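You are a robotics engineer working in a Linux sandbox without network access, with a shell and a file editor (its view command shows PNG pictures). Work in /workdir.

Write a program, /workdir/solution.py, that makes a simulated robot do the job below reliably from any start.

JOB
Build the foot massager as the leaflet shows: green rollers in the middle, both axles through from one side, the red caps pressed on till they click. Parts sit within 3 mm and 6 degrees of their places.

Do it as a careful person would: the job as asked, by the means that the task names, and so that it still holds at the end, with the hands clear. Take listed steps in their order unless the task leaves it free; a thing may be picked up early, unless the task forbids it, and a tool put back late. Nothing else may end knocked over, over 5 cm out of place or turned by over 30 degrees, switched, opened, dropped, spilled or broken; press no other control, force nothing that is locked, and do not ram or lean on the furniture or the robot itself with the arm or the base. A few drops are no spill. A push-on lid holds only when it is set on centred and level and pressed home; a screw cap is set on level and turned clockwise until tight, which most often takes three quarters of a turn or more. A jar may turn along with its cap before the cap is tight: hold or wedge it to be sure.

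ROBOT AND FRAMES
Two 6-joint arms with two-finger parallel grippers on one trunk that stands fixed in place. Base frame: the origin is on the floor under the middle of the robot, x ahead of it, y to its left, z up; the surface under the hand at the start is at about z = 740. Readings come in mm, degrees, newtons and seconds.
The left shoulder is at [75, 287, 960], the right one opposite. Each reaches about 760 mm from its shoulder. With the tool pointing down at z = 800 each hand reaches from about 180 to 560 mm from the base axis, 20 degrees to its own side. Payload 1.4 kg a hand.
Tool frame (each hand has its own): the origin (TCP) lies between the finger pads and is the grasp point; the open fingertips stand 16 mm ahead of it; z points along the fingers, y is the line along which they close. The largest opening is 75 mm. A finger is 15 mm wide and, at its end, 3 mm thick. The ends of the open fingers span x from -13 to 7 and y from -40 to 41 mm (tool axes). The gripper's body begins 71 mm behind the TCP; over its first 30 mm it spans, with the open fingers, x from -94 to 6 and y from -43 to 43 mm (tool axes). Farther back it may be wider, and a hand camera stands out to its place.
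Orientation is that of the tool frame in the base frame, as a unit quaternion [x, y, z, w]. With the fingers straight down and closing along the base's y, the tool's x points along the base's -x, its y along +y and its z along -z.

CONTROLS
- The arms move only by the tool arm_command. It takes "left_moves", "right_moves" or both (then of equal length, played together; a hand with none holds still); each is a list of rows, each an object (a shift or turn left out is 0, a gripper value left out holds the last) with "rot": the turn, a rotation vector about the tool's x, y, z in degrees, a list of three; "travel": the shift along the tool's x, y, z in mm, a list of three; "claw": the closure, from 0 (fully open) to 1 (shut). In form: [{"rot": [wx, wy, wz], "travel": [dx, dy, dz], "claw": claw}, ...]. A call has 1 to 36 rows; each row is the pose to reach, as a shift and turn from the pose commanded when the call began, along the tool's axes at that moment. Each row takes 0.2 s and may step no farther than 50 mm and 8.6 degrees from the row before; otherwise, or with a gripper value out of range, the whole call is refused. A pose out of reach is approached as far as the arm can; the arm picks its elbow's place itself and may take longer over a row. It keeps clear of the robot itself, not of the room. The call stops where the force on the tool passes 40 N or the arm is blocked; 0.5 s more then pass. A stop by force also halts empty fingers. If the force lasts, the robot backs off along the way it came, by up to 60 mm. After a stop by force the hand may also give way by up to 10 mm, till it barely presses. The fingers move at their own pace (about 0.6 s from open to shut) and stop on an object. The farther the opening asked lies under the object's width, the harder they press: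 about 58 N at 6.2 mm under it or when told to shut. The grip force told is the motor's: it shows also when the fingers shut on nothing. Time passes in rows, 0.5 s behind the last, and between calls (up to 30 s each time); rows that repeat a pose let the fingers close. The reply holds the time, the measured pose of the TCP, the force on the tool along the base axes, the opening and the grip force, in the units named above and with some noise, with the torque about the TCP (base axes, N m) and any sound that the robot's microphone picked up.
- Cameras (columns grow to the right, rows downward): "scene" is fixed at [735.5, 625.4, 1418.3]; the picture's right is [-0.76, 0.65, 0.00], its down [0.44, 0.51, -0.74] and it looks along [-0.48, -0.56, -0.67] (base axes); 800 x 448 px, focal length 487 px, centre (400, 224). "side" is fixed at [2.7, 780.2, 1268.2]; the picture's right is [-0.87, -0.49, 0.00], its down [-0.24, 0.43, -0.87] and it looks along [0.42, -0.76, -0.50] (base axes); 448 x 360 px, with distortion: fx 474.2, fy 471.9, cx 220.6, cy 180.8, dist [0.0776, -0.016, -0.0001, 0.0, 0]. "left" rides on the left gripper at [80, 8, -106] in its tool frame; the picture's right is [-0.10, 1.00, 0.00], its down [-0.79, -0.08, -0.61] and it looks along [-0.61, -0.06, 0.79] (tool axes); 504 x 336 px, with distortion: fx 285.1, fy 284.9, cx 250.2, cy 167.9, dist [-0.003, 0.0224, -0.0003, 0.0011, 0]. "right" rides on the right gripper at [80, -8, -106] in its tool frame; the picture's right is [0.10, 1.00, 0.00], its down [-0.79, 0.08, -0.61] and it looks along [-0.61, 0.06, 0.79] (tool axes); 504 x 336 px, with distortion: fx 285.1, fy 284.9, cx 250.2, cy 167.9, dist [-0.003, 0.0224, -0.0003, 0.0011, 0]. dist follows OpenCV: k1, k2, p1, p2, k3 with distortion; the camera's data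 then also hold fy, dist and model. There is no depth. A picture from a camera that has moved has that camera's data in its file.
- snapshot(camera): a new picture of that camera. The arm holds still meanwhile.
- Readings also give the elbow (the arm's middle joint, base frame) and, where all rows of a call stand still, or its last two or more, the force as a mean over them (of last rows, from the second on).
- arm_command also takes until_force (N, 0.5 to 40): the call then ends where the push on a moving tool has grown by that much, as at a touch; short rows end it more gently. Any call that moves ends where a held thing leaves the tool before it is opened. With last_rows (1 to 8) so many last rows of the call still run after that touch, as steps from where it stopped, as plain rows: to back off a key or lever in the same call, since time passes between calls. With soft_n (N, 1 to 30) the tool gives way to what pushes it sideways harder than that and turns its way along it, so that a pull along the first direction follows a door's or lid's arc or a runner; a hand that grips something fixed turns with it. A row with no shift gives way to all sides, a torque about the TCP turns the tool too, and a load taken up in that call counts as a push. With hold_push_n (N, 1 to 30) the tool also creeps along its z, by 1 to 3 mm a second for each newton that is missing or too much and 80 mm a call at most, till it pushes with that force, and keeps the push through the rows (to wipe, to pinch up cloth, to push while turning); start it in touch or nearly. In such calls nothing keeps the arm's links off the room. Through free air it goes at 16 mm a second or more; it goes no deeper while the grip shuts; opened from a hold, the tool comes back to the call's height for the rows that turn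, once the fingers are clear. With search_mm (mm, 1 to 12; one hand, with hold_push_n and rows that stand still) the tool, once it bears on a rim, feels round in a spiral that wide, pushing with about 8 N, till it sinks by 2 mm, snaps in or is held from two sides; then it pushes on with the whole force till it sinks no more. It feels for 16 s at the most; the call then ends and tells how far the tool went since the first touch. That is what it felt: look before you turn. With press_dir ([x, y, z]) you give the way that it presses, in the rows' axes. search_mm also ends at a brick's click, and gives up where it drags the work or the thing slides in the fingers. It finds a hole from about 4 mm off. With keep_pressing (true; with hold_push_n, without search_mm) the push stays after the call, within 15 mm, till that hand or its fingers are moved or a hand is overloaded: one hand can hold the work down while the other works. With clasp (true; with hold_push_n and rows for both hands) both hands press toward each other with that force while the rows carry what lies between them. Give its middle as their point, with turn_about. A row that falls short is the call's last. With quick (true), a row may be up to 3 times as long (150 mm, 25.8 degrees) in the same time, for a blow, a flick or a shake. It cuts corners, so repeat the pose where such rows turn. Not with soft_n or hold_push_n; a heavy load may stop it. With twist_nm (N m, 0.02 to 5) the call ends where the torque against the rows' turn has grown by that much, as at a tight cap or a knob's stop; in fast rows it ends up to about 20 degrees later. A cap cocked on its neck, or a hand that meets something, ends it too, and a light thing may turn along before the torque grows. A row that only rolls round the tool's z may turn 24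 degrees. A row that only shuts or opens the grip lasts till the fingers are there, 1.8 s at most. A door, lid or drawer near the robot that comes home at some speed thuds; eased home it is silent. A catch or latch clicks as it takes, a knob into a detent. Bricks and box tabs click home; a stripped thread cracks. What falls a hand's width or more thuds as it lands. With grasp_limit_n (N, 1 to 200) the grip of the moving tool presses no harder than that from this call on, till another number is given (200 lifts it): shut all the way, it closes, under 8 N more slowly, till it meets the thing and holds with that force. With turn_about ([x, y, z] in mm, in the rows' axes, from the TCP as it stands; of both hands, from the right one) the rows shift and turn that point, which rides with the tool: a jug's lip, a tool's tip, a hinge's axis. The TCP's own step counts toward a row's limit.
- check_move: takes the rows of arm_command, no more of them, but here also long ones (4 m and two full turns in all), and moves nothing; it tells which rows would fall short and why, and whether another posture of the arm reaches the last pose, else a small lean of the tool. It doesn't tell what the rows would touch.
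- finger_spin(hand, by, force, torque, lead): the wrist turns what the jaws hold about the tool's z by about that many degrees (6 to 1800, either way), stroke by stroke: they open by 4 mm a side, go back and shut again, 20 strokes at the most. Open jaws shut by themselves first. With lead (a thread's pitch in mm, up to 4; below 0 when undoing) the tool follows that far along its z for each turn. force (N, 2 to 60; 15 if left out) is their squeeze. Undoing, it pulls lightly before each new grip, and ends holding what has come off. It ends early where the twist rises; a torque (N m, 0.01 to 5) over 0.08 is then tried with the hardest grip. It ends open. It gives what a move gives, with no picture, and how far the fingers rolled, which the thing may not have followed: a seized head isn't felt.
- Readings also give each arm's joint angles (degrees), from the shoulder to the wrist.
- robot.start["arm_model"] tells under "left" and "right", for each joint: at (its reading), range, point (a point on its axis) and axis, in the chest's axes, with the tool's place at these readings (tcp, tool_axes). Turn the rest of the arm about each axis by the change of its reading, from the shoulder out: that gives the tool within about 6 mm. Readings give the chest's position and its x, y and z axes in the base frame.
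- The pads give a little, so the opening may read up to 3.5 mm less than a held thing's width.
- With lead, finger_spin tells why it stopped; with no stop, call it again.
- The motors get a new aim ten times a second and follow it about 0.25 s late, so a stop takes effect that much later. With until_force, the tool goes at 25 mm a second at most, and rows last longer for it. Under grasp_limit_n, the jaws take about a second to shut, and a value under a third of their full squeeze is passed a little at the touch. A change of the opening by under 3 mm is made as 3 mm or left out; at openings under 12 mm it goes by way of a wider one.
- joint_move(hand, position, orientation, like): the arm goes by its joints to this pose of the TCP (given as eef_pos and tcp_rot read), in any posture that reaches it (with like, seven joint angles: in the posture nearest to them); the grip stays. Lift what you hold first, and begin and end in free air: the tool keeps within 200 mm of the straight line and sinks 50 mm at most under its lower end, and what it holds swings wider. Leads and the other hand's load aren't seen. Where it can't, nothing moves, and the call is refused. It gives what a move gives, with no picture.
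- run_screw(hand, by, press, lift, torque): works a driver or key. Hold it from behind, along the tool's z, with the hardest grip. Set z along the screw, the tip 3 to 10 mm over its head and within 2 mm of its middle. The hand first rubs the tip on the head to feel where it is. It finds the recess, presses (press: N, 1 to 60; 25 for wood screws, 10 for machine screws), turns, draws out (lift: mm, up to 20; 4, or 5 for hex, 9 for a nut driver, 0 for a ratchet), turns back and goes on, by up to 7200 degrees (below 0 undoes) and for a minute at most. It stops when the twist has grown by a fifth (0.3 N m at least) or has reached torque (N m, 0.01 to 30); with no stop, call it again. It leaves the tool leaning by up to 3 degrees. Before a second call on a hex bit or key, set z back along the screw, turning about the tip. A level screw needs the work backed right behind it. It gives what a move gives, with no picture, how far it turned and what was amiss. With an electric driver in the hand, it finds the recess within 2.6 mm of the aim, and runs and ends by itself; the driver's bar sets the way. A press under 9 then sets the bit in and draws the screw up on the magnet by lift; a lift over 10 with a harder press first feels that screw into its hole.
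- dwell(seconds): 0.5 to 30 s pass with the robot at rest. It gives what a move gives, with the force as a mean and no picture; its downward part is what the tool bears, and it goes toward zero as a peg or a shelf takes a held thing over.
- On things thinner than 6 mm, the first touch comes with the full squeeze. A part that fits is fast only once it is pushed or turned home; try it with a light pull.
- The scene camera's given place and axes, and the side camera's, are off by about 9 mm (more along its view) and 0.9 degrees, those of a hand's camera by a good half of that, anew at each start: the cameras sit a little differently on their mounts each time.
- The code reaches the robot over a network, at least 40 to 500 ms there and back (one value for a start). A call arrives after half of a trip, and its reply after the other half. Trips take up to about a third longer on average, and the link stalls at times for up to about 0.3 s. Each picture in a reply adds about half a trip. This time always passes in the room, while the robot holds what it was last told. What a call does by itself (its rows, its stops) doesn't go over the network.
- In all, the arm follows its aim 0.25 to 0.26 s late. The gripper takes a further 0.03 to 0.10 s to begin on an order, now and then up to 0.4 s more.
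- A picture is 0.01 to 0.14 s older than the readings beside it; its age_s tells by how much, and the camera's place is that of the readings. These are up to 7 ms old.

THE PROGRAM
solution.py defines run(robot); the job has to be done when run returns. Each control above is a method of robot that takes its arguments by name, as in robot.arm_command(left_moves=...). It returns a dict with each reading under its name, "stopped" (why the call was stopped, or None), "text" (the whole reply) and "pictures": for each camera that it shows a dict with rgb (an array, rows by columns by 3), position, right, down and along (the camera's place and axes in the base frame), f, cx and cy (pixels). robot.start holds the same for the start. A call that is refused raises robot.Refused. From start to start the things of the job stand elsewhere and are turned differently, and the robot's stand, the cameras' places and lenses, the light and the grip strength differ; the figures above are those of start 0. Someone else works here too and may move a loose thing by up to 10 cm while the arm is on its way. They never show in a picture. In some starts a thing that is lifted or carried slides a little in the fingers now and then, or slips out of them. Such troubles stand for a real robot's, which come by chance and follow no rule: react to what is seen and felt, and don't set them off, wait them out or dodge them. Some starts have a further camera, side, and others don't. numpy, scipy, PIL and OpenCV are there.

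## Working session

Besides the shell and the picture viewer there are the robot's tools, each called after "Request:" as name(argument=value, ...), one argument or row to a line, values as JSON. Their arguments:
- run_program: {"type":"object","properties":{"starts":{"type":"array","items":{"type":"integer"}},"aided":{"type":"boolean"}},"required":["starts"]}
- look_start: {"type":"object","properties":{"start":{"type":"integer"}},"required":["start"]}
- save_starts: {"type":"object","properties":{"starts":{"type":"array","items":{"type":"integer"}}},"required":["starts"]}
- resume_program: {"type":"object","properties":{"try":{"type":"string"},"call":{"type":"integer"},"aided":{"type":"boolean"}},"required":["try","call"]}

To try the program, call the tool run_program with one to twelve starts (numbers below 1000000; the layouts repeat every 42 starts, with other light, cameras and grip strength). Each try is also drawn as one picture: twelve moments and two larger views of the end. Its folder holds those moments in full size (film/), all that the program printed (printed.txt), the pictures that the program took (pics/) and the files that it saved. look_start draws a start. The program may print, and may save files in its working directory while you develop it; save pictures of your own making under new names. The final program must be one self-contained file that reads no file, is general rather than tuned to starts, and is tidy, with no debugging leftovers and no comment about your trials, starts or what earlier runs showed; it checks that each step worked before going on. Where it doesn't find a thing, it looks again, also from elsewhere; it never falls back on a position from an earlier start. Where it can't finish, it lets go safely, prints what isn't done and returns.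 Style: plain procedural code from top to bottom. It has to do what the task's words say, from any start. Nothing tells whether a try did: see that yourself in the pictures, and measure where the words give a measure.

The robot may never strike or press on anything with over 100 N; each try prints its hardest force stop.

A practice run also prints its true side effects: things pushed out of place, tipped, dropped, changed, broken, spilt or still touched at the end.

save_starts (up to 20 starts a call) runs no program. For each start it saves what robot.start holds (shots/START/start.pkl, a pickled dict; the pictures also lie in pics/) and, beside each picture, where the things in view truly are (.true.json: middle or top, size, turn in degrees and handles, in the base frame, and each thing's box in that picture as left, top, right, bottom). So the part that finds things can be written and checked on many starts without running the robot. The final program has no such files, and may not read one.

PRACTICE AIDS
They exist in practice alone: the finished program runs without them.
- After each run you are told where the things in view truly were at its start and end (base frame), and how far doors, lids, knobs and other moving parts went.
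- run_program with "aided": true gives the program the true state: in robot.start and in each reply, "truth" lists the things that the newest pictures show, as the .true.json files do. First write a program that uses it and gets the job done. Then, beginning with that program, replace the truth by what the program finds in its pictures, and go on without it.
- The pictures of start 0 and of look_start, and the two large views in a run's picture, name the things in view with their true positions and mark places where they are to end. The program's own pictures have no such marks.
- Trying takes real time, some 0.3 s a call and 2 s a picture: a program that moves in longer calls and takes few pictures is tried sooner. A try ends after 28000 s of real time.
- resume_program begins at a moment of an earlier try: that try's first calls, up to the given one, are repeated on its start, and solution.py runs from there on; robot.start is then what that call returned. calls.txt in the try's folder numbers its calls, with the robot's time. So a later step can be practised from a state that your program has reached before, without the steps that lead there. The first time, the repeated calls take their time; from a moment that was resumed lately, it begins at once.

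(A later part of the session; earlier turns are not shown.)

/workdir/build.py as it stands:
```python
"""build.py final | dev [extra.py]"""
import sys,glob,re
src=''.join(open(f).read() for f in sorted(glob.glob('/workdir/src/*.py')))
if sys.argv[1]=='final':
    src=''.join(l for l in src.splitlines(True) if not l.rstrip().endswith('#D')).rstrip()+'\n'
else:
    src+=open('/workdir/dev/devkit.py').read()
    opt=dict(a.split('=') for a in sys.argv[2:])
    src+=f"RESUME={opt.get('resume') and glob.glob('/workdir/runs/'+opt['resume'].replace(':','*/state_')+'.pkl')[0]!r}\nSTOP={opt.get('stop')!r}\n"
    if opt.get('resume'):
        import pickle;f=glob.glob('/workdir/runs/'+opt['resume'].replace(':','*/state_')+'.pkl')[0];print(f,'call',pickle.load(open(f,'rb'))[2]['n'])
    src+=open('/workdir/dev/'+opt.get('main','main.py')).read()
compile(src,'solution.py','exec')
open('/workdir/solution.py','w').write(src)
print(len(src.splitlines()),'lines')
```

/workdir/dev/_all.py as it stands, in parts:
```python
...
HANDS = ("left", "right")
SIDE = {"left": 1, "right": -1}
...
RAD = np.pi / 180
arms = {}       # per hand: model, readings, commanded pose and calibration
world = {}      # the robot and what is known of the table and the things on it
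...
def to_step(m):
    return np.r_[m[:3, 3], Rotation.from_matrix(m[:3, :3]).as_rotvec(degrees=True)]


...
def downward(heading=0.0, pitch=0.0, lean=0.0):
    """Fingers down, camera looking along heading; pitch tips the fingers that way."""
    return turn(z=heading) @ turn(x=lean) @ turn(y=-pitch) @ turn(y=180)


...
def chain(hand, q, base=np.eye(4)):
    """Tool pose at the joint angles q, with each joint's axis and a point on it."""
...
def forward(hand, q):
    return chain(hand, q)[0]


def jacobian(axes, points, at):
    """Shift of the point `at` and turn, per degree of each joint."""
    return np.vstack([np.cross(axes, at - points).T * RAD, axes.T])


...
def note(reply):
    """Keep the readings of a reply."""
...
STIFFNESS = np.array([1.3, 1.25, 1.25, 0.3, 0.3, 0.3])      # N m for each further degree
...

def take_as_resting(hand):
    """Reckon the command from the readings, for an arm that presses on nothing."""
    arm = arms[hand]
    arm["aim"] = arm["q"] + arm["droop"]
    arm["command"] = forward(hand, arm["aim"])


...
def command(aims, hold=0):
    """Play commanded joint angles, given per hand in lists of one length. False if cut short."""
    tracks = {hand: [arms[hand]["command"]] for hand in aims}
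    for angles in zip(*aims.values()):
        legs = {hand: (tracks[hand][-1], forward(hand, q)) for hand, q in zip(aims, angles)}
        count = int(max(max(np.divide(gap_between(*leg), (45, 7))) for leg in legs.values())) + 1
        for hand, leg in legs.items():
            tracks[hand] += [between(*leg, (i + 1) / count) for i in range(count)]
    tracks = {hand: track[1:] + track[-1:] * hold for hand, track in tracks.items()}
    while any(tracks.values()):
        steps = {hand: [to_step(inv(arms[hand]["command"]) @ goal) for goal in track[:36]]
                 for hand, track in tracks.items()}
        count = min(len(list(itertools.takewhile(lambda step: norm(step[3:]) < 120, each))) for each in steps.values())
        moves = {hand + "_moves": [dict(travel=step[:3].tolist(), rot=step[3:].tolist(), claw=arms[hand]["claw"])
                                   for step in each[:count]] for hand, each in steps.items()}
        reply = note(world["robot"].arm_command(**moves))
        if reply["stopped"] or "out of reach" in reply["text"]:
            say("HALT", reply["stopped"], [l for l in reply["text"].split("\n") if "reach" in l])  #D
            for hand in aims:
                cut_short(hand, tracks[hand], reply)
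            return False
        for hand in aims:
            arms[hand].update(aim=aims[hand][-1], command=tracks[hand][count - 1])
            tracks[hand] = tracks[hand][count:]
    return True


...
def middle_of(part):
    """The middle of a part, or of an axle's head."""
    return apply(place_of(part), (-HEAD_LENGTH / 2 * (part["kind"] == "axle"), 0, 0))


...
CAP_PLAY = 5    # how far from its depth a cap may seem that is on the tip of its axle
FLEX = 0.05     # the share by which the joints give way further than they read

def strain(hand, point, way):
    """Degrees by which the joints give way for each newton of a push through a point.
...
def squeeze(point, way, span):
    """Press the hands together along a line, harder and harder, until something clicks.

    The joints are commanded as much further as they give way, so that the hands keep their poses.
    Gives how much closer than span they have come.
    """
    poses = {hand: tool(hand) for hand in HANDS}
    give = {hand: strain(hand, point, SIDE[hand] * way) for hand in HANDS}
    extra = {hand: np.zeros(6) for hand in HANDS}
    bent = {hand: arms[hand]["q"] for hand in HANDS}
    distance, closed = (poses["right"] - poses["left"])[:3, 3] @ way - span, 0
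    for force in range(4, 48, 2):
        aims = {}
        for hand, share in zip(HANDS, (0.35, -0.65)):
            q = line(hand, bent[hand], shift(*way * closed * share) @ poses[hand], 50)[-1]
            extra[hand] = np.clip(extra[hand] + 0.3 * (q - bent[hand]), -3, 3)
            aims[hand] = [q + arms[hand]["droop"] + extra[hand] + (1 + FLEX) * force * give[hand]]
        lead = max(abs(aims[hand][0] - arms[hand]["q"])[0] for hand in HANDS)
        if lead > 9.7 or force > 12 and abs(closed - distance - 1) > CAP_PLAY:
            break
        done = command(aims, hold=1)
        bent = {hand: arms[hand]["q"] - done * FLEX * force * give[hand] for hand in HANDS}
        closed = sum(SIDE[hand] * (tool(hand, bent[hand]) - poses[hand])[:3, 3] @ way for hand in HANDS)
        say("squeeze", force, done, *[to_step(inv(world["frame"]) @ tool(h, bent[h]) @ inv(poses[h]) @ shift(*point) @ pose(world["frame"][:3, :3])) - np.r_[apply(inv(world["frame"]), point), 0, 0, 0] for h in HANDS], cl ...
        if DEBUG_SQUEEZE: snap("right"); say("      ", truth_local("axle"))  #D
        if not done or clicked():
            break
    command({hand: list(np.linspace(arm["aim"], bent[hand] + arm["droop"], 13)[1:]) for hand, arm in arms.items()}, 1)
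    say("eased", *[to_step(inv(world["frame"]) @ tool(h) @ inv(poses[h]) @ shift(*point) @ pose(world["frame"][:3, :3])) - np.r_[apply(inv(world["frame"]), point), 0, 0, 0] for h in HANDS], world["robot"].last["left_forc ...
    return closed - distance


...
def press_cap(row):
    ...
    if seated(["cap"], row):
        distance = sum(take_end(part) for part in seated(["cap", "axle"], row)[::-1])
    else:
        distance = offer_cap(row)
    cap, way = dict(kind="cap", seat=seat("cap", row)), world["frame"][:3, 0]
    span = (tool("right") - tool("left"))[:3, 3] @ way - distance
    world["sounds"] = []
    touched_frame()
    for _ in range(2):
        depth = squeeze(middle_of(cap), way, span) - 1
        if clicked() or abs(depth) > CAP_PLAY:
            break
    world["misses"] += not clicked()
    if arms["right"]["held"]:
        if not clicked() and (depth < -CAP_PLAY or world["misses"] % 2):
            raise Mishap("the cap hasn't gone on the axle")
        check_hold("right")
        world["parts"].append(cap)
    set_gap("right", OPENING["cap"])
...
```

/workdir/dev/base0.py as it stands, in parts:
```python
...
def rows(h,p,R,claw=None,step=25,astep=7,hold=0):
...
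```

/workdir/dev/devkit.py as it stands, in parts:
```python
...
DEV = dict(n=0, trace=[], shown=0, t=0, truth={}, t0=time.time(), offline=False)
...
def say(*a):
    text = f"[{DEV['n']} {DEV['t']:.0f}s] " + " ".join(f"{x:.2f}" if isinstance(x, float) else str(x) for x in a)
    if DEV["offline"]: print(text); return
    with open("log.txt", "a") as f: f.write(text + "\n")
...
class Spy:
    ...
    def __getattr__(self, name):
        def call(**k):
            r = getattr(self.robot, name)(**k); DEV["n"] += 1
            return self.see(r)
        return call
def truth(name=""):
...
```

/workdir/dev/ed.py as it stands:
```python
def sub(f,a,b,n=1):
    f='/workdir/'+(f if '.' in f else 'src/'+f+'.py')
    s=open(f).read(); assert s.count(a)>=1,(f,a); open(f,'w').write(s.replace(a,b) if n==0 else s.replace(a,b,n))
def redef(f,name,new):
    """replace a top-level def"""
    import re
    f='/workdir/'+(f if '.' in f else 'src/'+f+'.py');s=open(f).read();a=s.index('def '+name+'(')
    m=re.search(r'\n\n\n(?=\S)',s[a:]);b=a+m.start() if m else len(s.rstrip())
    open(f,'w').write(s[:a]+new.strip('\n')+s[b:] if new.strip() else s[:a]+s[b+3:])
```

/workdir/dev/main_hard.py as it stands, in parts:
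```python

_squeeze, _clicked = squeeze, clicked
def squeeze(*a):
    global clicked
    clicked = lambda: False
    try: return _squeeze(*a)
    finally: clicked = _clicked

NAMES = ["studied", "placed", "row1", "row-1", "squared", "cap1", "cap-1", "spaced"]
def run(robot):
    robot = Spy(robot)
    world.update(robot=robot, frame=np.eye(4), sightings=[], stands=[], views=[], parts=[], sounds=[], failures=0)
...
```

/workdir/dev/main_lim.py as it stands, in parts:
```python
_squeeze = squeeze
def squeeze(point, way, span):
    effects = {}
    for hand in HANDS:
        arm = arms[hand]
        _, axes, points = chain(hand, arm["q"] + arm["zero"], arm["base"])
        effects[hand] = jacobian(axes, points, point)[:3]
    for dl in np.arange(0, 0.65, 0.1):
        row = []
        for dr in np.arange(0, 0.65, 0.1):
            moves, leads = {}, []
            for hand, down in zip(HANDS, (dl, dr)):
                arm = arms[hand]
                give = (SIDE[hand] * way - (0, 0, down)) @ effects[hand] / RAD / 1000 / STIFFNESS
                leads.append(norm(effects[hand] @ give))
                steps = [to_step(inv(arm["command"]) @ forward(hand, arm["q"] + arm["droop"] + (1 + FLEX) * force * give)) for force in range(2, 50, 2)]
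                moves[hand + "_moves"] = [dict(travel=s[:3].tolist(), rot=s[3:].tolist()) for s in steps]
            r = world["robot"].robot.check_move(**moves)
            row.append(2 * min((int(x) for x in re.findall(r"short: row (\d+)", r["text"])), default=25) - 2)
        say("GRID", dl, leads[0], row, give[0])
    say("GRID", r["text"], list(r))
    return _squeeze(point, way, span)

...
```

```bash
cd /workdir && python3 - <<'EOF'
import sys; sys.path.insert(0,'dev')
from ed import *
sub('e_motion','''def take_as_resting(hand):''','''def rows_for(hand, track):
    """Rows that lead a hand's command through these poses."""
    steps = [to_step(inv(arms[hand]["command"]) @ goal) for goal in track]
    return [dict(travel=step[:3].tolist(), rot=step[3:].tolist(), claw=arms[hand]["claw"]) for step in steps]


def take_as_resting(hand):''')
sub('e_motion','''        steps = {hand: [to_step(inv(arms[hand]["command"]) @ goal) for goal in track[:36]]
                 for hand, track in tracks.items()}
        count = min(len(list(itertools.takewhile(lambda step: norm(step[3:]) < 120, each))) for each in steps.values())
        moves = {hand + "_moves": [dict(travel=step[:3].tolist(), rot=step[3:].tolist(), claw=arms[hand]["claw"])
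                                   for step in each[:count]] for hand, each in steps.items()}
        reply = note(world["robot"].arm_command(**moves))
''','''        moves = {hand + "_moves": rows_for(hand, track[:36]) for hand, track in tracks.items()}
        count = min(len(list(itertools.takewhile(lambda row: norm(row["rot"]) < 120, rows))) for rows in moves.values())
        reply = note(world["robot"].arm_command(**{name: rows[:count] for name, rows in moves.items()}))
''')
redef('j_steps','strain','''def strains(hand, point, way):
    """Degrees by which the joints give way for each newton of a push through a point, aimed more and more downward.

    A command far ahead of its hand counts as a block, so pushes that need a long lead are left out.
    """
    arm = arms[hand]
    _, axes, points = chain(hand, arm["q"] + arm["zero"], arm["base"])
    effect = jacobian(axes, points, point)[:3]
    gives = [(way - (0, 0, down)) @ effect / RAD / 1000 / STIFFNESS for down in np.arange(0, 0.65, 0.1)]
    return [give for give in gives if norm(effect @ give) < 4.2] or gives[-1:]


def forces_in_reach(give):
    """How many of the forces can be commanded before the arms, were they to follow, would meet."""
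    moves = {hand + "_moves": rows_for(hand, [forward(hand, arm["aim"] + (1 + FLEX) * force * give[hand])
                                              for force in FORCES]) for hand, arm in arms.items()}
    short = re.findall(r"short: row (\\d+)", world["robot"].check_move(**moves)["text"])
    say("   in reach", short)  #D
    return min((int(row) - 1 for row in short), default=len(FORCES))
''')
sub('j_steps','''FLEX = 0.05 ''','''FORCES = range(4, 48, 2)
FLEX = 0.05 ''')
sub('j_steps','''def squeeze(point, way, span):''','''def squeeze(point, way, span, hardest):''')
sub('j_steps','''    The joints are commanded as much further as they give way, so that the hands keep their poses.
    Gives how much closer than span they have come.
''','''    The joints are commanded as much further as they give way, so that the hands keep their poses. The
    pushes are as level as may be, or else aimed for the hardest press. Gives how much closer than span
    the hands have come.
''')
sub('j_steps','''    give = {hand: strain(hand, point, SIDE[hand] * way) for hand in HANDS}
''','''    gives = [dict(left=left, right=right)
             for right in strains("right", point, -way)[:3] for left in strains("left", point, way)]
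    give = max(gives, key=forces_in_reach) if hardest else gives[0]
    say("strain", [each is give for each in gives].index(True), len(gives), give["left"] * 30, give["right"] * 30)  #D
''')
sub('j_steps','for force in range(4, 48, 2):','for force in FORCES:')
sub('j_steps','''        if lead > 9.7 or force > 12 and abs(closed - distance - 1) > CAP_PLAY:
            break
        done = command(aims, hold=1)
        bent = {hand: arms[hand]["q"] - done * FLEX * force * give[hand] for hand in HANDS}
''','''        if lead > 9.7 or force > 12 and abs(closed - distance - 1) > CAP_PLAY or not command(aims, hold=1):
            break
        bent = {hand: arms[hand]["q"] - FLEX * force * give[hand] for hand in HANDS}
''')
sub('j_steps','say("squeeze", force, done,','say("squeeze", force, True,')
sub('j_steps','''        if not done or clicked():''','''        if clicked():''')
sub('j_steps','''    for _ in range(2):
        depth = squeeze(middle_of(cap), way, span) - 1
''','''    for hardest in (False, True):
        depth = squeeze(middle_of(cap), way, span, hardest) - 1
''')
s=open('dev/main.py').read()
pre='''
_squeeze, _clicked = squeeze, clicked
def squeeze(point, way, span, hardest):
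    global clicked
    clicked = lambda: False
    try:
        say("DEPTH", _squeeze(point, way, span, False))
        return _squeeze(point, way, span, True)
    finally: clicked = _clicked
'''
open('dev/main_hard.py','w').write(pre+s)
s=open('dev/devkit.py').read()
s=s.replace('''r = getattr(self.robot, name)(**k); DEV["n"] += 1
''','''r = getattr(self.robot, name)(**k); DEV["n"] += 1
            if name == "check_move": return r
''')
open('dev/devkit.py','w').write(s)
EOF
grep -c check_move runs/062*/calls.txt; python3 build.py dev main=main_hard.py resume=059_start191:squared
```

```text
98
/workdir/runs/059_start191/state_squared.pkl call 586
2459 lines
```

Request:
resume_program(
  try="059_start191",
  call=586,
)

```text
start 191: the program ran to its end; ended at 1247 s after 299 calls; force stops 0; side effects: none; picture: runs/063_start191/film.png
truly, at the start (base frame, mm): massager frame middle [528.0, -15.0, 767.0], turned 88.0 degrees; ribbed roller middle [576.0, -170.0, 772.0], turned 65.0 degrees; studded roller middle [576.0, -310.0, 772.0], turned -96.0 degrees; ribbed roller middle [501.0, -240.0, 772.0], turned -145.0 degrees; ribbed roller middle [501.0, -310.0, 772.0], turned -158.0 degrees; studded roller middle [501.0, -170.0, 772.0], turned -12.0 degrees; ribbed roller middle [576.0, -240.0, 772.0], turned -96.0 degrees; steel axle middle [404.0, 271.0, 760.0], turned 0.0 degrees; steel axle middle [458.0, 271.0, 760.0], turned 0.0 degrees; axle cap middle [441.0, -211.0, 761.0], turned 90.0 degrees; axle cap middle [441.0, -271.0, 761.0], turned 90.0 degrees
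truly, at the end (base frame, mm): massager frame middle [393.0, -6.0, 767.0], turned 88.0 degrees; ribbed roller middle [427.0, 34.0, 774.0], turned -2.0 degrees; studded roller middle [360.0, -5.0, 774.0], turned 178.0 degrees; ribbed roller middle [424.0, -50.0, 774.0], turned -2.0 degrees; ribbed roller middle [358.0, -46.0, 774.0], turned 178.0 degrees; studded roller middle [426.0, -6.0, 774.0], turned -2.0 degrees; ribbed roller middle [361.0, 36.0, 774.0], turned 178.0 degrees; steel axle middle [426.0, -4.0, 775.0], turned -2.0 degrees; steel axle middle [360.0, -2.0, 775.0], turned -2.0 degrees; axle cap middle [422.0, -94.0, 775.0], turned 178.0 degrees; axle cap middle [356.0, -91.0, 775.0], turned 177.0 degrees
BUILT
```

```bash
cd /workdir; grep -E "MISHAP|HALT|ASTRAY|TEXT|DEPTH|strain|in reach|Trace" runs/063*/log.txt | cut -c1-170; grep -B1 -E "eased|HALT" runs/063*/log.txt | grep -E "squeeze|eased" | cut -c1-220; python3 build.py dev main=main_hard.py resume=059_start10:squared
```

```text
[628 949s] strain 0 15 [  8.4   0.5  -2.1  -6.6 -10.5   0. ] [  8.2  -0.9  -3.2  -8.7 -14.7  -0.1]
[642 963s] TEXT ['heard: snap']
[644 964s] TEXT ['stopped in row 1 (left hand): the arm was blocked (arm near the other arm); the commanded pose is now the measured one']
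[644 964s] HALT stopped in row 1 (left hand): the arm was blocked (arm near the other arm); the commanded pose is now the measured one []
[645 968s] DEPTH 5.49
[646 968s]    in reach ['13', '14']
[647 968s]    in reach ['13']
[648 968s]    in reach []
[649 968s]    in reach []
[650 968s]    in reach []
[651 968s]    in reach ['14', '15']
[652 968s]    in reach []
[653 968s]    in reach []
[654 968s]    in reach []
[655 968s]    in reach ['12']
[656 968s]    in reach []
[657 968s]    in reach []
[658 968s]    in reach ['14']
[659 968s]    in reach []
[660 968s]    in reach []
[660 968s] strain 2 15 [ 8.4  2.7 -0.8 -4.9 -6.7 -0.1] [  8.2  -0.1  -2.9  -9.1 -14.4  -0.2]
[727 1063s] strain 0 15 [  6.8   0.   -3.   -7.7 -10.   -0. ] [  6.7  -1.4  -4.3 -10.8 -14.1  -0. ]
[737 1073s] TEXT ['heard: snap']
[747 1083s] TEXT ['stopped in row 1 (left hand): the arm was blocked (arm near the other arm); the commanded pose is now the measured one']
[747 1083s] HALT stopped in row 1 (left hand): the arm was blocked (arm near the other arm); the commanded pose is now the measured one []
[748 1086s] DEPTH 2.80
[749 1086s]    in reach ['16']
[750 1086s]    in reach ['16', '15']
[751 1086s]    in reach ['15', '14']
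[752 1086s]    in reach []
[753 1086s]    in reach []
[754 1086s]    in reach ['16', '17']
[755 1086s]    in reach ['16']
[756 1086s]    in reach ['15']
[757 1086s]    in reach []
[758 1086s]    in reach []
[759 1086s]    in reach ['17', '18']
[760 1086s]    in reach []
[761 1086s]    in reach []
[762 1086s]    in reach []
[763 1086s]    in reach []
[763 1086s] strain 3 15 [ 6.8  3.  -1.  -4.4 -4.2 -0.1] [  6.7  -0.7  -4.  -11.1 -13.7  -0.3]
[780 1104s] TEXT ['stopped in row 1 (left hand): the arm was blocked (arm near the other arm); the commanded pose is now the measured one']
[780 1104s] HALT stopped in row 1 (left hand): the arm was blocked (arm near the other arm); the commanded pose is now the measured one []
[645 968s] eased [ 6.8 -3.4 -7.7  0.6  2.1 -0.6] [-8.8 -2.   0.8  0.1 -1.6  0.2] [0.2, 1.2, 1.5] [0.7, -1.6, 0.6]
[668 977s] squeeze 18 True [ 1.   1.1 -2.3  0.5  0.9  0. ] [ 0.   1.   0.2  0.3 -0.2 -0.1] 6.08 [-14.4   4.3   9.2] [18.6 -1.1  1.4] [4.3 4.9]
[669 980s] eased [ 0.7 -1.  -2.9  0.2  1.  -0.2] [-0.5 -0.3 -0.1  0.1 -0.2  0. ] [-1.1, 3.2, 2.0] [0.8, -2.0, 0.8]
[748 1086s] eased [ 5.4 -1.8 -5.6  0.6  1.6 -0.5] [-7.8 -3.1  0.5 -0.4 -1.2 -0.2] [-0.9, 0.9, 2.6] [0.3, -1.6, 0.6]
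[781 1107s] eased [-0.2 -1.2 -6.2  0.8  2.  -0.3] [-0.7 -0.7 -0.1  0.4 -1.3 -0.2] [-0.6, -0.2, 2.8] [-1.0, -1.0, 1.2]
/workdir/runs/059_start10/state_squared.pkl call 563
2459 lines
```

```bash
cd /workdir && python3 - <<'EOF'
import sys; sys.path.insert(0,'dev')
from ed import *
import shutil
shutil.copy('/tmp/src_bak8/j_steps.py','src/j_steps.py')
redef('e_motion','rows_for','')
sub('e_motion','''        moves = {hand + "_moves": rows_for(hand, track[:36]) for hand, track in tracks.items()}
        count = min(len(list(itertools.takewhile(lambda row: norm(row["rot"]) < 120, rows))) for rows in moves.values())
        reply = note(world["robot"].arm_command(**{name: rows[:count] for name, rows in moves.items()}))
''','''        steps = {hand: [to_step(inv(arms[hand]["command"]) @ goal) for goal in track[:36]]
                 for hand, track in tracks.items()}
        count = min(len(list(itertools.takewhile(lambda step: norm(step[3:]) < 120, each))) for each in steps.values())
        moves = {hand + "_moves": [dict(travel=step[:3].tolist(), rot=step[3:].tolist(), claw=arms[hand]["claw"])
                                   for step in each[:count]] for hand, each in steps.items()}
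        reply = note(world["robot"].arm_command(**moves))
''')
sub('j_steps','''        if lead > 9.7 or force > 12 and abs(closed - distance - 1) > CAP_PLAY:
            break
        done = command(aims, hold=1)
        bent = {hand: arms[hand]["q"] - done * FLEX * force * give[hand] for hand in HANDS}
''','''        if lead > 9.7 or force > 12 and abs(closed - distance - 1) > CAP_PLAY or not command(aims, hold=1):
            break
        bent = {hand: arms[hand]["q"] - FLEX * force * give[hand] for hand in HANDS}
''')
sub('j_steps','say("squeeze", force, done,','say("squeeze", force, True,')
sub('j_steps','''        if not done or clicked():''','''        if clicked():''')
EOF
python3 build.py final && diff final_v3.py solution.py; cp solution.py final_v3.py; grep -nE "#D|say\(|dump\(|show\(|DEV|truth" solution.py; awk 'length>120' solution.py; diff final_v2.py final_v3.py | grep -c '^[<>]'
```

```text
2281 lines
2050c2050
<         if lead > 9.7 or force > 12 and abs(closed - distance - 1) > CAP_PLAY:
---
>         if lead > 9.7 or force > 12 and abs(closed - distance - 1) > CAP_PLAY or not command(aims, hold=1):
2052,2053c2052
<         done = command(aims, hold=1)
<         bent = {hand: arms[hand]["q"] - done * FLEX * force * give[hand] for hand in HANDS}
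---
>         bent = {hand: arms[hand]["q"] - FLEX * force * give[hand] for hand in HANDS}
2055c2054
<         if not done or clicked():
---
>         if clicked():
67
```

Request:
run_program(
  starts=[192,193,194,195,196,197,198,199,200,201,202,203],
)

```text
start 192: the program ran to its end; ended at 1680 s after 979 calls; force stops 0; side effects: none; picture: runs/064_start192/film.png
truly, at the start (base frame, mm): massager frame middle [463.0, 63.0, 767.0], turned 85.0 degrees; ribbed roller middle [426.0, -70.0, 772.0], turned 65.0 degrees; studded roller middle [426.0, -210.0, 772.0], turned -96.0 degrees; ribbed roller middle [351.0, -140.0, 772.0], turned -145.0 degrees; ribbed roller middle [351.0, -210.0, 772.0], turned -158.0 degrees; studded roller middle [351.0, -70.0, 772.0], turned -12.0 degrees; ribbed roller middle [426.0, -140.0, 772.0], turned -96.0 degrees; steel axle middle [254.0, 371.0, 760.0], turned 0.0 degrees; steel axle middle [308.0, 371.0, 760.0], turned 0.0 degrees; axle cap middle [291.0, -111.0, 761.0], turned 90.0 degrees; axle cap middle [291.0, -171.0, 761.0], turned 90.0 degrees; leaflet middle [684.0, 199.0, 873.0], turned -94.0 degrees
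truly, at the end (base frame, mm): massager frame middle [315.0, 87.0, 767.0], turned 69.0 degrees; ribbed roller middle [360.0, 112.0, 774.0], turned -21.0 degrees; studded roller middle [284.0, 97.0, 774.0], turned 159.0 degrees; ribbed roller middle [299.0, 136.0, 774.0], turned -21.0 degrees; ribbed roller middle [331.0, 35.0, 774.0], turned -21.0 degrees; studded roller middle [346.0, 74.0, 774.0], turned -21.0 degrees; ribbed roller middle [269.0, 58.0, 774.0], turned -21.0 degrees; steel axle middle [285.0, 100.0, 775.0], turned -21.0 degrees; steel axle middle [347.0, 77.0, 775.0], turned -21.0 degrees; axle cap middle [315.0, -7.0, 775.0], turned 159.0 degrees; axle cap middle [254.0, 16.0, 775.0], turned 159.0 degrees; leaflet middle [684.0, 199.0, 873.0], turned -94.0 degrees
Mishap: the brown part has slipped out
Mishap: the brown part lies otherwise than it seemed
Mishap: the brown part had to be laid afresh
Mishap: the brown part lies otherwise than it seemed
Mishap: the brown part had to be laid afresh
Mishap: the brown part had to be laid afresh
Mishap: the brown part lies otherwise than it seemed
Mishap: the brown part had to be laid afresh
Mishap: the brown part lies otherwise than it seemed
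Mishap: the brown part had to be laid afresh
Mishap: the brown part had to be laid afresh
Mishap: the brown part lies otherwise than it seemed
Mishap: the brown part had to be laid afresh
Mishap: the brown part had to be laid afresh
The massager is built.

start 193: the program ran to its end; ended at 1136 s after 649 calls; force stops 0; side effects: none; picture: runs/064_start193/film.png
truly, at the start (base frame, mm): massager frame middle [427.0, 30.0, 767.0], turned 95.0 degrees; ribbed roller middle [476.0, -220.0, 772.0], turned 65.0 degrees; studded roller middle [476.0, -360.0, 772.0], turned -96.0 degrees; ribbed roller middle [401.0, -290.0, 772.0], turned -145.0 degrees; ribbed roller middle [401.0, -360.0, 772.0], turned -158.0 degrees; studded roller middle [401.0, -220.0, 772.0], turned -12.0 degrees; ribbed roller middle [476.0, -290.0, 772.0], turned -96.0 degrees; steel axle middle [304.0, 221.0, 760.0], turned 0.0 degrees; steel axle middle [358.0, 221.0, 760.0], turned 0.0 degrees; axle cap middle [341.0, -261.0, 761.0], turned 90.0 degrees; axle cap middle [341.0, -321.0, 761.0], turned 90.0 degrees
truly, at the end (base frame, mm): massager frame middle [338.0, -57.0, 767.0], turned 92.0 degrees; ribbed roller middle [369.0, -15.0, 774.0], turned 2.0 degrees; studded roller middle [305.0, -59.0, 774.0], turned 2.0 degrees; ribbed roller middle [372.0, -99.0, 774.0], turned 2.0 degrees; ribbed roller middle [307.0, -101.0, 774.0], turned 2.0 degrees; studded roller middle [371.0, -56.0, 774.0], turned 2.0 degrees; ribbed roller middle [304.0, -18.0, 774.0], turned 2.0 degrees; steel axle middle [305.0, -56.0, 775.0], turned 2.0 degrees; steel axle middle [371.0, -54.0, 775.0], turned 2.0 degrees; axle cap middle [374.0, -143.0, 775.0],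 turned -178.0 degrees; axle cap middle [308.0, -145.0, 775.0], turned -178.0 degrees
The massager is built.

start 194: the program ran to its end; ended at 983 s after 671 calls; force stops 0; side effects: none; picture: runs/064_start194/film.png
truly, at the start (base frame, mm): massager frame middle [358.0, 176.0, 767.0], turned 168.0 degrees; ribbed roller middle [426.0, -70.0, 772.0], turned 65.0 degrees; studded roller middle [426.0, -210.0, 772.0], turned -96.0 degrees; ribbed roller middle [351.0, -140.0, 772.0], turned -145.0 degrees; ribbed roller middle [351.0, -210.0, 772.0], turned -158.0 degrees; studded roller middle [351.0, -70.0, 772.0], turned -12.0 degrees; ribbed roller middle [426.0, -140.0, 772.0], turned -96.0 degrees; steel axle middle [254.0, 371.0, 760.0], turned 0.0 degrees; steel axle middle [308.0, 371.0, 760.0], turned 0.0 degrees; axle cap middle [291.0, -111.0, 761.0], turned 90.0 degrees; axle cap middle [291.0, -171.0, 761.0], turned 90.0 degrees; leaflet middle [662.0, 70.0, 873.0], turned -100.0 degrees
truly, at the end (base frame, mm): massager frame middle [327.0, 91.0, 767.0], turned -110.0 degrees; ribbed roller middle [372.0, 118.0, 774.0], turned -20.0 degrees; studded roller middle [296.0, 102.0, 774.0], turned -20.0 degrees; ribbed roller middle [343.0, 40.0, 774.0], turned -20.0 degrees; ribbed roller middle [281.0, 62.0, 774.0], turned -20.0 degrees; studded roller middle [358.0, 79.0, 774.0], turned -20.0 degrees; ribbed roller middle [310.0, 140.0, 774.0], turned -20.0 degrees; steel axle middle [297.0, 104.0, 775.0], turned -20.0 degrees; steel axle middle [359.0, 82.0, 775.0], turned -20.0 degrees; axle cap middle [328.0, -2.0, 775.0], turned 160.0 degrees; axle cap middle [266.0, 20.0, 775.0], turned 160.0 degrees
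The massager is built.

start 195: the program ran to its end; ended at 1193 s after 694 calls; force stops 0; side effects: none; picture: runs/064_start195/film.png
truly, at the start (base frame, mm): massager frame middle [364.0, 99.0, 767.0], turned -8.0 degrees; ribbed roller middle [426.0, -120.0, 772.0], turned 65.0 degrees; studded roller middle [426.0, -260.0, 772.0], turned -96.0 degrees; ribbed roller middle [351.0, -190.0, 772.0], turned -145.0 degrees; ribbed roller middle [351.0, -260.0, 772.0], turned -158.0 degrees; studded roller middle [351.0, -120.0, 772.0], turned -12.0 degrees; ribbed roller middle [426.0, -190.0, 772.0], turned -96.0 degrees; steel axle middle [254.0, 321.0, 760.0], turned 0.0 degrees; steel axle middle [308.0, 321.0, 760.0], turned 0.0 degrees; axle cap middle [291.0, -161.0, 761.0], turned 90.0 degrees; axle cap middle [291.0, -221.0, 761.0], turned 90.0 degrees; leaflet middle [639.0, 205.0, 873.0], turned -100.0 degrees
truly, at the end (base frame, mm): massager frame middle [334.0, 39.0, 767.0], turned 74.0 degrees; ribbed roller middle [377.0, 70.0, 774.0], turned -16.0 degrees; studded roller middle [302.0, 49.0, 774.0], turned -16.0 degrees; ribbed roller middle [354.0, -10.0, 774.0], turned -16.0 degrees; ribbed roller middle [290.0, 8.0, 774.0], turned -16.0 degrees; studded roller middle [365.0, 30.0, 774.0], turned -16.0 degrees; ribbed roller middle [313.0, 89.0, 774.0], turned -16.0 degrees; steel axle middle [302.0, 50.0, 775.0], turned -16.0 degrees; steel axle middle [366.0, 32.0, 775.0], turned -16.0 degrees; axle cap middle [342.0, -54.0, 775.0], turned 164.0 degrees; axle cap middle [278.0, -36.0, 775.0], turned -16.0 degrees; leaflet middle [639.0, 205.0, 873.0], turned -100.0 degrees
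The massager is built.

start 196: the program ran to its end; ended at 1137 s after 760 calls; force stops 0; side effects: none; picture: runs/064_start196/film.png
truly, at the start (base frame, mm): massager frame middle [485.0, 46.0, 767.0], turned -100.0 degrees; ribbed roller middle [476.0, -170.0, 772.0], turned 65.0 degrees; studded roller middle [476.0, -310.0, 772.0], turned -96.0 degrees; ribbed roller middle [401.0, -240.0, 772.0], turned -145.0 degrees; ribbed roller middle [401.0, -310.0, 772.0], turned -158.0 degrees; studded roller middle [401.0, -170.0, 772.0], turned -12.0 degrees; ribbed roller middle [476.0, -240.0, 772.0], turned -96.0 degrees; steel axle middle [304.0, 271.0, 760.0], turned 0.0 degrees; steel axle middle [358.0, 271.0, 760.0], turned 0.0 degrees; axle cap middle [341.0, -211.0, 761.0], turned 90.0 degrees; axle cap middle [332.0, -312.0, 759.0], turned 173.0 degrees
truly, at the end (base frame, mm): massager frame middle [365.0, -2.0, 767.0], turned -94.0 degrees; ribbed roller middle [401.0, 38.0, 774.0], turned -4.0 degrees; studded roller middle [332.0, -1.0, 774.0], turned 176.0 degrees; ribbed roller middle [395.0, -46.0, 774.0], turned -4.0 degrees; ribbed roller middle [330.0, -42.0, 774.0], turned 176.0 degrees; studded roller middle [398.0, -4.0, 774.0], turned -4.0 degrees; ribbed roller middle [335.0, 41.0, 774.0], turned -4.0 degrees; steel axle middle [333.0, 3.0, 775.0], turned -4.0 degrees; steel axle middle [398.0, -1.0, 775.0], turned -4.0 degrees; axle cap middle [393.0, -90.0, 775.0], turned 0.0 degrees; axle cap middle [327.0, -87.0, 775.0], turned 176.0 degrees
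Mishap: the right hand was stopped on its way
Mishap: the brown part lies otherwise than it seemed
Mishap: the brown part had to be laid afresh
The massager is built.

start 197: the program ran to its end; ended at 1005 s after 689 calls; force stops 0; side effects: none; picture: runs/064_start197/film.png
truly, at the start (base frame, mm): massager frame middle [463.0, 154.0, 767.0], turned 54.0 degrees; ribbed roller middle [526.0, -70.0, 772.0], turned 65.0 degrees; studded roller middle [526.0, -210.0, 772.0], turned -96.0 degrees; ribbed roller middle [451.0, -140.0, 772.0], turned -145.0 degrees; ribbed roller middle [451.0, -210.0, 772.0], turned -158.0 degrees; studded roller middle [451.0, -70.0, 772.0], turned -12.0 degrees; ribbed roller middle [526.0, -140.0, 772.0], turned -96.0 degrees; steel axle middle [354.0, 371.0, 760.0], turned 0.0 degrees; steel axle middle [408.0, 371.0, 760.0], turned 0.0 degrees; axle cap middle [391.0, -111.0, 761.0], turned 90.0 degrees; axle cap middle [385.0, -211.0, 759.0], turned -85.0 degrees
truly, at the end (base frame, mm): massager frame middle [317.0, 78.0, 767.0], turned 100.0 degrees; ribbed roller middle [356.0, 42.0, 774.0], turned 10.0 degrees; studded roller middle [285.0, 71.0, 774.0], turned 10.0 degrees; ribbed roller middle [343.0, 123.0, 774.0], turned 10.0 degrees; ribbed roller middle [291.0, 31.0, 774.0], turned 10.0 degrees; studded roller middle [349.0, 84.0, 774.0], turned 10.0 degrees; ribbed roller middle [278.0, 112.0, 774.0], turned 10.0 degrees; steel axle middle [349.0, 86.0, 775.0], turned 10.0 degrees; steel axle middle [284.0, 75.0, 775.0], turned -170.0 degrees; axle cap middle [364.0, -2.0, 775.0], turned -170.0 degrees; axle cap middle [299.0, -13.0, 775.0], turned -171.0 degrees
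The massager is built.

start 198: the program ran to its end; ended at 1301 s after 732 calls; force stops 0; side effects: none; picture: runs/064_start198/film.png
truly, at the start (base frame, mm): massager frame middle [601.0, 170.0, 767.0], turned 41.0 degrees; ribbed roller middle [576.0, -220.0, 772.0], turned 65.0 degrees; studded roller middle [576.0, -360.0, 772.0], turned -96.0 degrees; ribbed roller middle [501.0, -290.0, 772.0], turned -145.0 degrees; ribbed roller middle [501.0, -360.0, 772.0], turned -158.0 degrees; studded roller middle [501.0, -220.0, 772.0], turned -12.0 degrees; ribbed roller middle [576.0, -290.0, 772.0], turned -96.0 degrees; steel axle middle [404.0, 221.0, 760.0], turned 0.0 degrees; steel axle middle [458.0, 221.0, 760.0], turned 0.0 degrees; axle cap middle [441.0, -261.0, 761.0], turned 90.0 degrees; axle cap middle [441.0, -321.0, 761.0], turned 90.0 degrees
truly, at the end (base frame, mm): massager frame middle [395.0, -51.0, 767.0], turned 90.0 degrees; ribbed roller middle [428.0, -10.0, 774.0], turned -180.0 degrees; studded roller middle [362.0, -50.0, 774.0], turned -180.0 degrees; ribbed roller middle [428.0, -93.0, 774.0], turned 0.0 degrees; ribbed roller middle [363.0, -93.0, 774.0], turned -180.0 degrees; studded roller middle [428.0, -50.0, 774.0], turned 0.0 degrees; ribbed roller middle [363.0, -10.0, 774.0], turned -180.0 degrees; steel axle middle [363.0, -48.0, 775.0], turned 0.0 degrees; steel axle middle [428.0, -48.0, 775.0], turned 0.0 degrees; axle cap middle [428.0, -138.0, 775.0], turned 180.0 degrees; axle cap middle [363.0, -138.0, 775.0], turned 1.0 degrees
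The massager is built.

start 199: the program ran to its end; ended at 1220 s after 718 calls; force stops 0; side effects: none; picture: runs/064_start199/film.png
truly, at the start (base frame, mm): massager frame middle [549.0, 67.0, 767.0], turned -12.0 degrees; ribbed roller middle [526.0, -70.0, 772.0], turned 65.0 degrees; studded roller middle [526.0, -210.0, 772.0], turned -96.0 degrees; ribbed roller middle [451.0, -140.0, 772.0], turned -145.0 degrees; ribbed roller middle [451.0, -210.0, 772.0], turned -158.0 degrees; studded roller middle [451.0, -70.0, 772.0], turned -12.0 degrees; ribbed roller middle [526.0, -140.0, 772.0], turned -96.0 degrees; steel axle middle [354.0, 371.0, 760.0], turned 0.0 degrees; steel axle middle [408.0, 371.0, 760.0], turned 0.0 degrees; axle cap middle [391.0, -111.0, 761.0], turned 90.0 degrees; axle cap middle [391.0, -171.0, 761.0], turned 90.0 degrees
truly, at the end (base frame, mm): massager frame middle [343.0, 86.0, 767.0], turned 89.0 degrees; ribbed roller middle [377.0, 126.0, 774.0], turned -1.0 degrees; studded roller middle [310.0, 85.0, 774.0], turned -1.0 degrees; ribbed roller middle [376.0, 43.0, 774.0], turned 179.0 degrees; ribbed roller middle [310.0, 44.0, 774.0], turned -1.0 degrees; studded roller middle [376.0, 85.0, 774.0], turned -1.0 degrees; ribbed roller middle [311.0, 125.0, 774.0], turned -1.0 degrees; steel axle middle [310.0, 88.0, 775.0], turned -1.0 degrees; steel axle middle [376.0, 87.0, 775.0], turned -1.0 degrees; axle cap middle [375.0, -2.0, 775.0], turned 0.0 degrees; axle cap middle [309.0, -1.0, 775.0], turned 178.0 degrees
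The massager is built.

start 200: the program ran to its end; ended at 1102 s after 670 calls; force stops 0; side effects: none; picture: runs/064_start200/film.png
truly, at the start (base frame, mm): massager frame middle [373.0, 86.0, 767.0], turned 167.0 degrees; ribbed roller middle [476.0, -70.0, 772.0], turned 65.0 degrees; studded roller middle [476.0, -210.0, 772.0], turned -96.0 degrees; ribbed roller middle [401.0, -140.0, 772.0], turned -145.0 degrees; ribbed roller middle [401.0, -210.0, 772.0], turned -158.0 degrees; studded roller middle [401.0, -70.0, 772.0], turned -12.0 degrees; ribbed roller middle [476.0, -140.0, 772.0], turned -96.0 degrees; steel axle middle [304.0, 371.0, 760.0], turned 0.0 degrees; steel axle middle [358.0, 371.0, 760.0], turned 0.0 degrees; axle cap middle [341.0, -111.0, 761.0], turned 90.0 degrees; axle cap middle [349.0, -63.0, 759.0], turned -118.0 degrees; leaflet middle [644.0, 201.0, 873.0], turned -88.0 degrees
truly, at the end (base frame, mm): massager frame middle [312.0, 76.0, 767.0], turned 89.0 degrees; ribbed roller middle [346.0, 115.0, 774.0], turned -1.0 degrees; studded roller middle [279.0, 76.0, 774.0], turned -1.0 degrees; ribbed roller middle [345.0, 33.0, 774.0], turned -1.0 degrees; ribbed roller middle [279.0, 33.0, 774.0], turned -1.0 degrees; studded roller middle [345.0, 75.0, 774.0], turned -1.0 degrees; ribbed roller middle [280.0, 115.0, 774.0], turned -1.0 degrees; steel axle middle [279.0, 78.0, 775.0], turned -1.0 degrees; steel axle middle [346.0, 77.0, 775.0], turned -1.0 degrees; axle cap middle [279.0, -12.0, 775.0], turned 179.0 degrees; axle cap middle [345.0, -12.0, 775.0], turned 0.0 degrees; leaflet middle [644.0, 201.0, 873.0], turned -88.0 degrees
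The massager is built.

start 201: the program ran to its end; ended at 1262 s after 778 calls; force stops 0; side effects: none; picture: runs/064_start201/film.png
truly, at the start (base frame, mm): massager frame middle [376.0, 42.0, 767.0], turned 157.0 degrees; ribbed roller middle [526.0, -170.0, 772.0], turned 65.0 degrees; studded roller middle [526.0, -310.0, 772.0], turned -96.0 degrees; ribbed roller middle [451.0, -240.0, 772.0], turned -145.0 degrees; ribbed roller middle [451.0, -310.0, 772.0], turned -158.0 degrees; studded roller middle [451.0, -170.0, 772.0], turned -12.0 degrees; ribbed roller middle [526.0, -240.0, 772.0], turned -96.0 degrees; steel axle middle [354.0, 271.0, 760.0], turned 0.0 degrees; steel axle middle [408.0, 271.0, 760.0], turned 0.0 degrees; axle cap middle [391.0, -211.0, 761.0], turned 90.0 degrees; axle cap middle [391.0, -271.0, 761.0], turned 90.0 degrees
truly, at the end (base frame, mm): massager frame middle [355.0, -2.0, 767.0], turned 85.0 degrees; ribbed roller middle [392.0, 35.0, 774.0], turned -5.0 degrees; studded roller middle [322.0, 0.0, 774.0], turned -5.0 degrees; ribbed roller middle [384.0, -47.0, 774.0], turned -5.0 degrees; ribbed roller middle [319.0, -41.0, 774.0], turned -5.0 degrees; studded roller middle [388.0, -5.0, 774.0], turned -5.0 degrees; ribbed roller middle [326.0, 41.0, 774.0], turned -5.0 degrees; steel axle middle [323.0, 3.0, 775.0], turned -5.0 degrees; steel axle middle [388.0, -2.0, 775.0], turned -5.0 degrees; axle cap middle [381.0, -91.0, 775.0], turned 175.0 degrees; axle cap middle [315.0, -86.0, 775.0], turned 175.0 degrees
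The massager is built.

start 202: the program ran to its end; ended at 1455 s after 785 calls; force stops 0; side effects: none; picture: runs/064_start202/film.png
truly, at the start (base frame, mm): massager frame middle [324.0, -5.0, 767.0], turned 20.0 degrees; ribbed roller middle [426.0, -220.0, 772.0], turned 65.0 degrees; studded roller middle [426.0, -360.0, 772.0], turned -96.0 degrees; ribbed roller middle [351.0, -290.0, 772.0], turned -145.0 degrees; ribbed roller middle [351.0, -360.0, 772.0], turned -158.0 degrees; studded roller middle [351.0, -220.0, 772.0], turned -12.0 degrees; ribbed roller middle [426.0, -290.0, 772.0], turned -96.0 degrees; steel axle middle [254.0, 221.0, 760.0], turned 0.0 degrees; steel axle middle [308.0, 221.0, 760.0], turned 0.0 degrees; axle cap middle [291.0, -261.0, 761.0], turned 90.0 degrees; axle cap middle [291.0, -321.0, 761.0], turned 90.0 degrees; leaflet middle [614.0, -15.0, 873.0], turned -77.0 degrees
truly, at the end (base frame, mm): massager frame middle [351.0, 7.0, 767.0], turned 75.0 degrees; ribbed roller middle [394.0, 38.0, 774.0], turned -15.0 degrees; studded roller middle [319.0, 15.0, 775.0], turned -15.0 degrees; ribbed roller middle [372.0, -42.0, 774.0], turned 165.0 degrees; ribbed roller middle [308.0, -25.0, 775.0], turned 166.0 degrees; studded roller middle [383.0, -1.0, 774.0], turned -15.0 degrees; ribbed roller middle [329.0, 56.0, 775.0], turned -15.0 degrees; steel axle middle [319.0, 18.0, 775.0], turned -15.0 degrees; steel axle middle [384.0, 1.0, 775.0], turned -15.0 degrees; axle cap middle [361.0, -86.0, 775.0], turned 165.0 degrees; axle cap middle [297.0, -69.0, 775.0], turned -15.0 degrees
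Mishap: the roller meets something on its way down
The massager is built.

start 203: the program ran to its end; ended at 1214 s after 781 calls; force stops 0; side effects: none; picture: runs/064_start203/film.png
truly, at the start (base frame, mm): massager frame middle [507.0, 43.0, 767.0], turned -140.0 degrees; ribbed roller middle [576.0, -170.0, 772.0], turned 65.0 degrees; studded roller middle [576.0, -310.0, 772.0], turned -96.0 degrees; ribbed roller middle [501.0, -240.0, 772.0], turned -145.0 degrees; ribbed roller middle [501.0, -310.0, 772.0], turned -158.0 degrees; studded roller middle [501.0, -170.0, 772.0], turned -12.0 degrees; ribbed roller middle [576.0, -240.0, 772.0], turned -96.0 degrees; steel axle middle [404.0, 271.0, 760.0], turned 0.0 degrees; steel axle middle [458.0, 271.0, 760.0], turned 0.0 degrees; axle cap middle [441.0, -211.0, 761.0], turned 90.0 degrees; axle cap middle [441.0, -271.0, 761.0], turned 90.0 degrees
truly, at the end (base frame, mm): massager frame middle [396.0, -14.0, 767.0], turned -91.0 degrees; ribbed roller middle [430.0, 26.0, 774.0], turned 179.0 degrees; studded roller middle [364.0, -13.0, 774.0], turned 179.0 degrees; ribbed roller middle [429.0, -57.0, 774.0], turned -1.0 degrees; ribbed roller middle [363.0, -56.0, 774.0], turned 179.0 degrees; studded roller middle [430.0, -14.0, 774.0], turned -1.0 degrees; ribbed roller middle [364.0, 27.0, 774.0], turned 179.0 degrees; steel axle middle [429.0, -12.0, 775.0], turned -1.0 degrees; steel axle middle [364.0, -12.0, 775.0], turned -1.0 degrees; axle cap middle [429.0, -101.0, 775.0], turned -1.0 degrees; axle cap middle [363.0, -101.0, 775.0], turned -1.0 degrees
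Mishap: the frame doesn't come to the place of work
The massager is built.
```

```bash
cd /workdir && cmp solution.py final_v3.py && cat dev/judge.py && python3 dev/judge.py <<'EOF'
192 315 87 69 | 360 112 774 284 97 774 299 136 774 331 35 774 346 74 774 269 58 774 | 285 100 775 347 77 775 | 315 -7 775 254 16 775
193 338 -57 92 | 369 -15 774 305 -59 774 372 -99 774 307 -101 774 371 -56 774 304 -18 774 | 305 -56 775 371 -54 775 | 374 -143 775 308 -145 775
194 327 91 -110 | 372 118 774 296 102 774 343 40 774 281 62 774 358 79 774 310 140 774 | 297 104 775 359 82 775 | 328 -2 775 266 20 775
195 334 39 74 | 377 70 774 302 49 774 354 -10 774 290 8 774 365 30 774 313 89 774 | 302 50 775 366 32 775 | 342 -54 775 278 -36 775
196 365 -2 -94 | 401 38 774 332 -1 774 395 -46 774 330 -42 774 398 -4 774 335 41 774 | 333 3 775 398 -1 775 | 393 -90 775 327 -87 775
197 317 78 100 | 356 42 774 285 71 774 343 123 774 291 31 774 349 84 774 278 112 774 | 349 86 775 284 75 775 | 364 -2 775 299 -13 775
198 395 -51 90 | 428 -10 774 362 -50 774 428 -93 774 363 -93 774 428 -50 774 363 -10 774 | 363 -48 775 428 -48 775 | 428 -138 775 363 -138 775
199 343 86 89 | 377 126 774 310 85 774 376 43 774 310 44 774 376 85 774 311 125 774 | 310 88 775 376 87 775 | 375 -2 775 309 -1 775
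200 312 76 89 | 346 115 774 279 76 774 345 33 774 279 33 774 345 75 774 280 115 774 | 279 78 775 346 77 775 | 279 -12 775 345 -12 775
201 355 -2 85 | 392 35 774 322 0 774 384 -47 774 319 -41 774 388 -5 774 326 41 774 | 323 3 775 388 -2 775 | 381 -91 775 315 -86 775
202 351 7 75 | 394 38 774 319 15 775 372 -42 774 308 -25 775 383 -1 774 329 56 775 | 319 18 775 384 1 775 | 361 -86 775 297 -69 775
203 396 -14 -91 | 430 26 774 364 -13 774 429 -57 774 363 -56 774 430 -14 774 364 27 774 | 429 -12 775 364 -12 775 | 429 -101 775 363 -101 775
EOF
```

```text
"""stdin lines: start fx fy fyaw | 6 rollers x y z (order as printed: B G B B G B) | 2 axles | 2 caps"""
import sys,numpy as np
for l in sys.stdin:
    if not l.strip(): continue
    v=[float(x) for x in l.replace('|',' ').replace(',',' ').split()]
    s,f,yaw,p=int(v[0]),np.array(v[1:3]),np.radians(v[3]),np.array(v[4:]).reshape(10,3)
    u=np.array([np.cos(yaw),np.sin(yaw)])
    if (p[8,:2]-f)@u<0:u=-u
    w=np.array([-u[1],u[0]])
    L=np.c_[(p[:,:2]-f)@u,(p[:,:2]-f)@w,p[:,2]]
    want=np.array([[0 if i in(1,4) else np.sign(L[i,0])*40.7 if i<6 else -2 if i<8 else 87,33*np.sign(L[i,1]),775] for i in range(10)])
    e=np.linalg.norm(L-want,axis=1)
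    full=len({tuple(x) for x in want})==10
    print(s,'OK ' if e.max()<3 and full else 'BAD','rollers',np.round(L[:6,0],1),'max err rollers %.1f axles %.1f caps %.1f'%(e[:6].max(),e[6:8].max(),e[8:].max()))
192 BAD rollers [-39.5   1.8 -40.   42.8   1.   43.6] max err rollers 3.1 axles 0.7 caps 1.9
193 OK  rollers [-40.9   0.8  43.2  42.9   0.2 -40.2] max err rollers 2.7 axles 0.2 caps 0.2
194 OK  rollers [-40.8   0.3  42.5  43.    0.7 -40.2] max err rollers 2.5 axles 0.5 caps 0.6
195 OK  rollers [-41.7  -0.8  41.6  41.9   0.1 -42.3] max err rollers 2.1 axles 0.8 caps 0.6
196 OK  rollers [-42.4   1.3  41.8  42.3  -0.3 -40.8] max err rollers 2.1 axles 1.3 caps 1.6
197 OK  rollers [ 42.2   1.3 -39.8  41.8  -0.4 -40.3] max err rollers 2.0 axles 0.8 caps 0.7
198 OK  rollers [-41.  -1.  42.  42.  -1. -41.] max err rollers 1.9 axles 1.4 caps 1.0
199 OK  rollers [-40.6   1.6  42.4  42.6   0.4 -38.4] max err rollers 2.5 axles 0.6 caps 0.8
200 BAD rollers [-39.6   0.6  42.4  43.6   0.4 -38.4] max err rollers 3.1 axles 1.1 caps 2.2
201 OK  rollers [-40.1   0.9  42.3  42.    0.1 -40.3] max err rollers 1.9 axles 0.9 caps 0.9
202 OK  rollers [-41.1   0.6  41.9  42.   -0.6 -41.6] max err rollers 1.6 axles 0.9 caps 0.8
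203 OK  rollers [-40.6  -0.4  42.4  42.6  -0.6 -40.4] max err rollers 2.2 axles 1.1 caps 1.6
```

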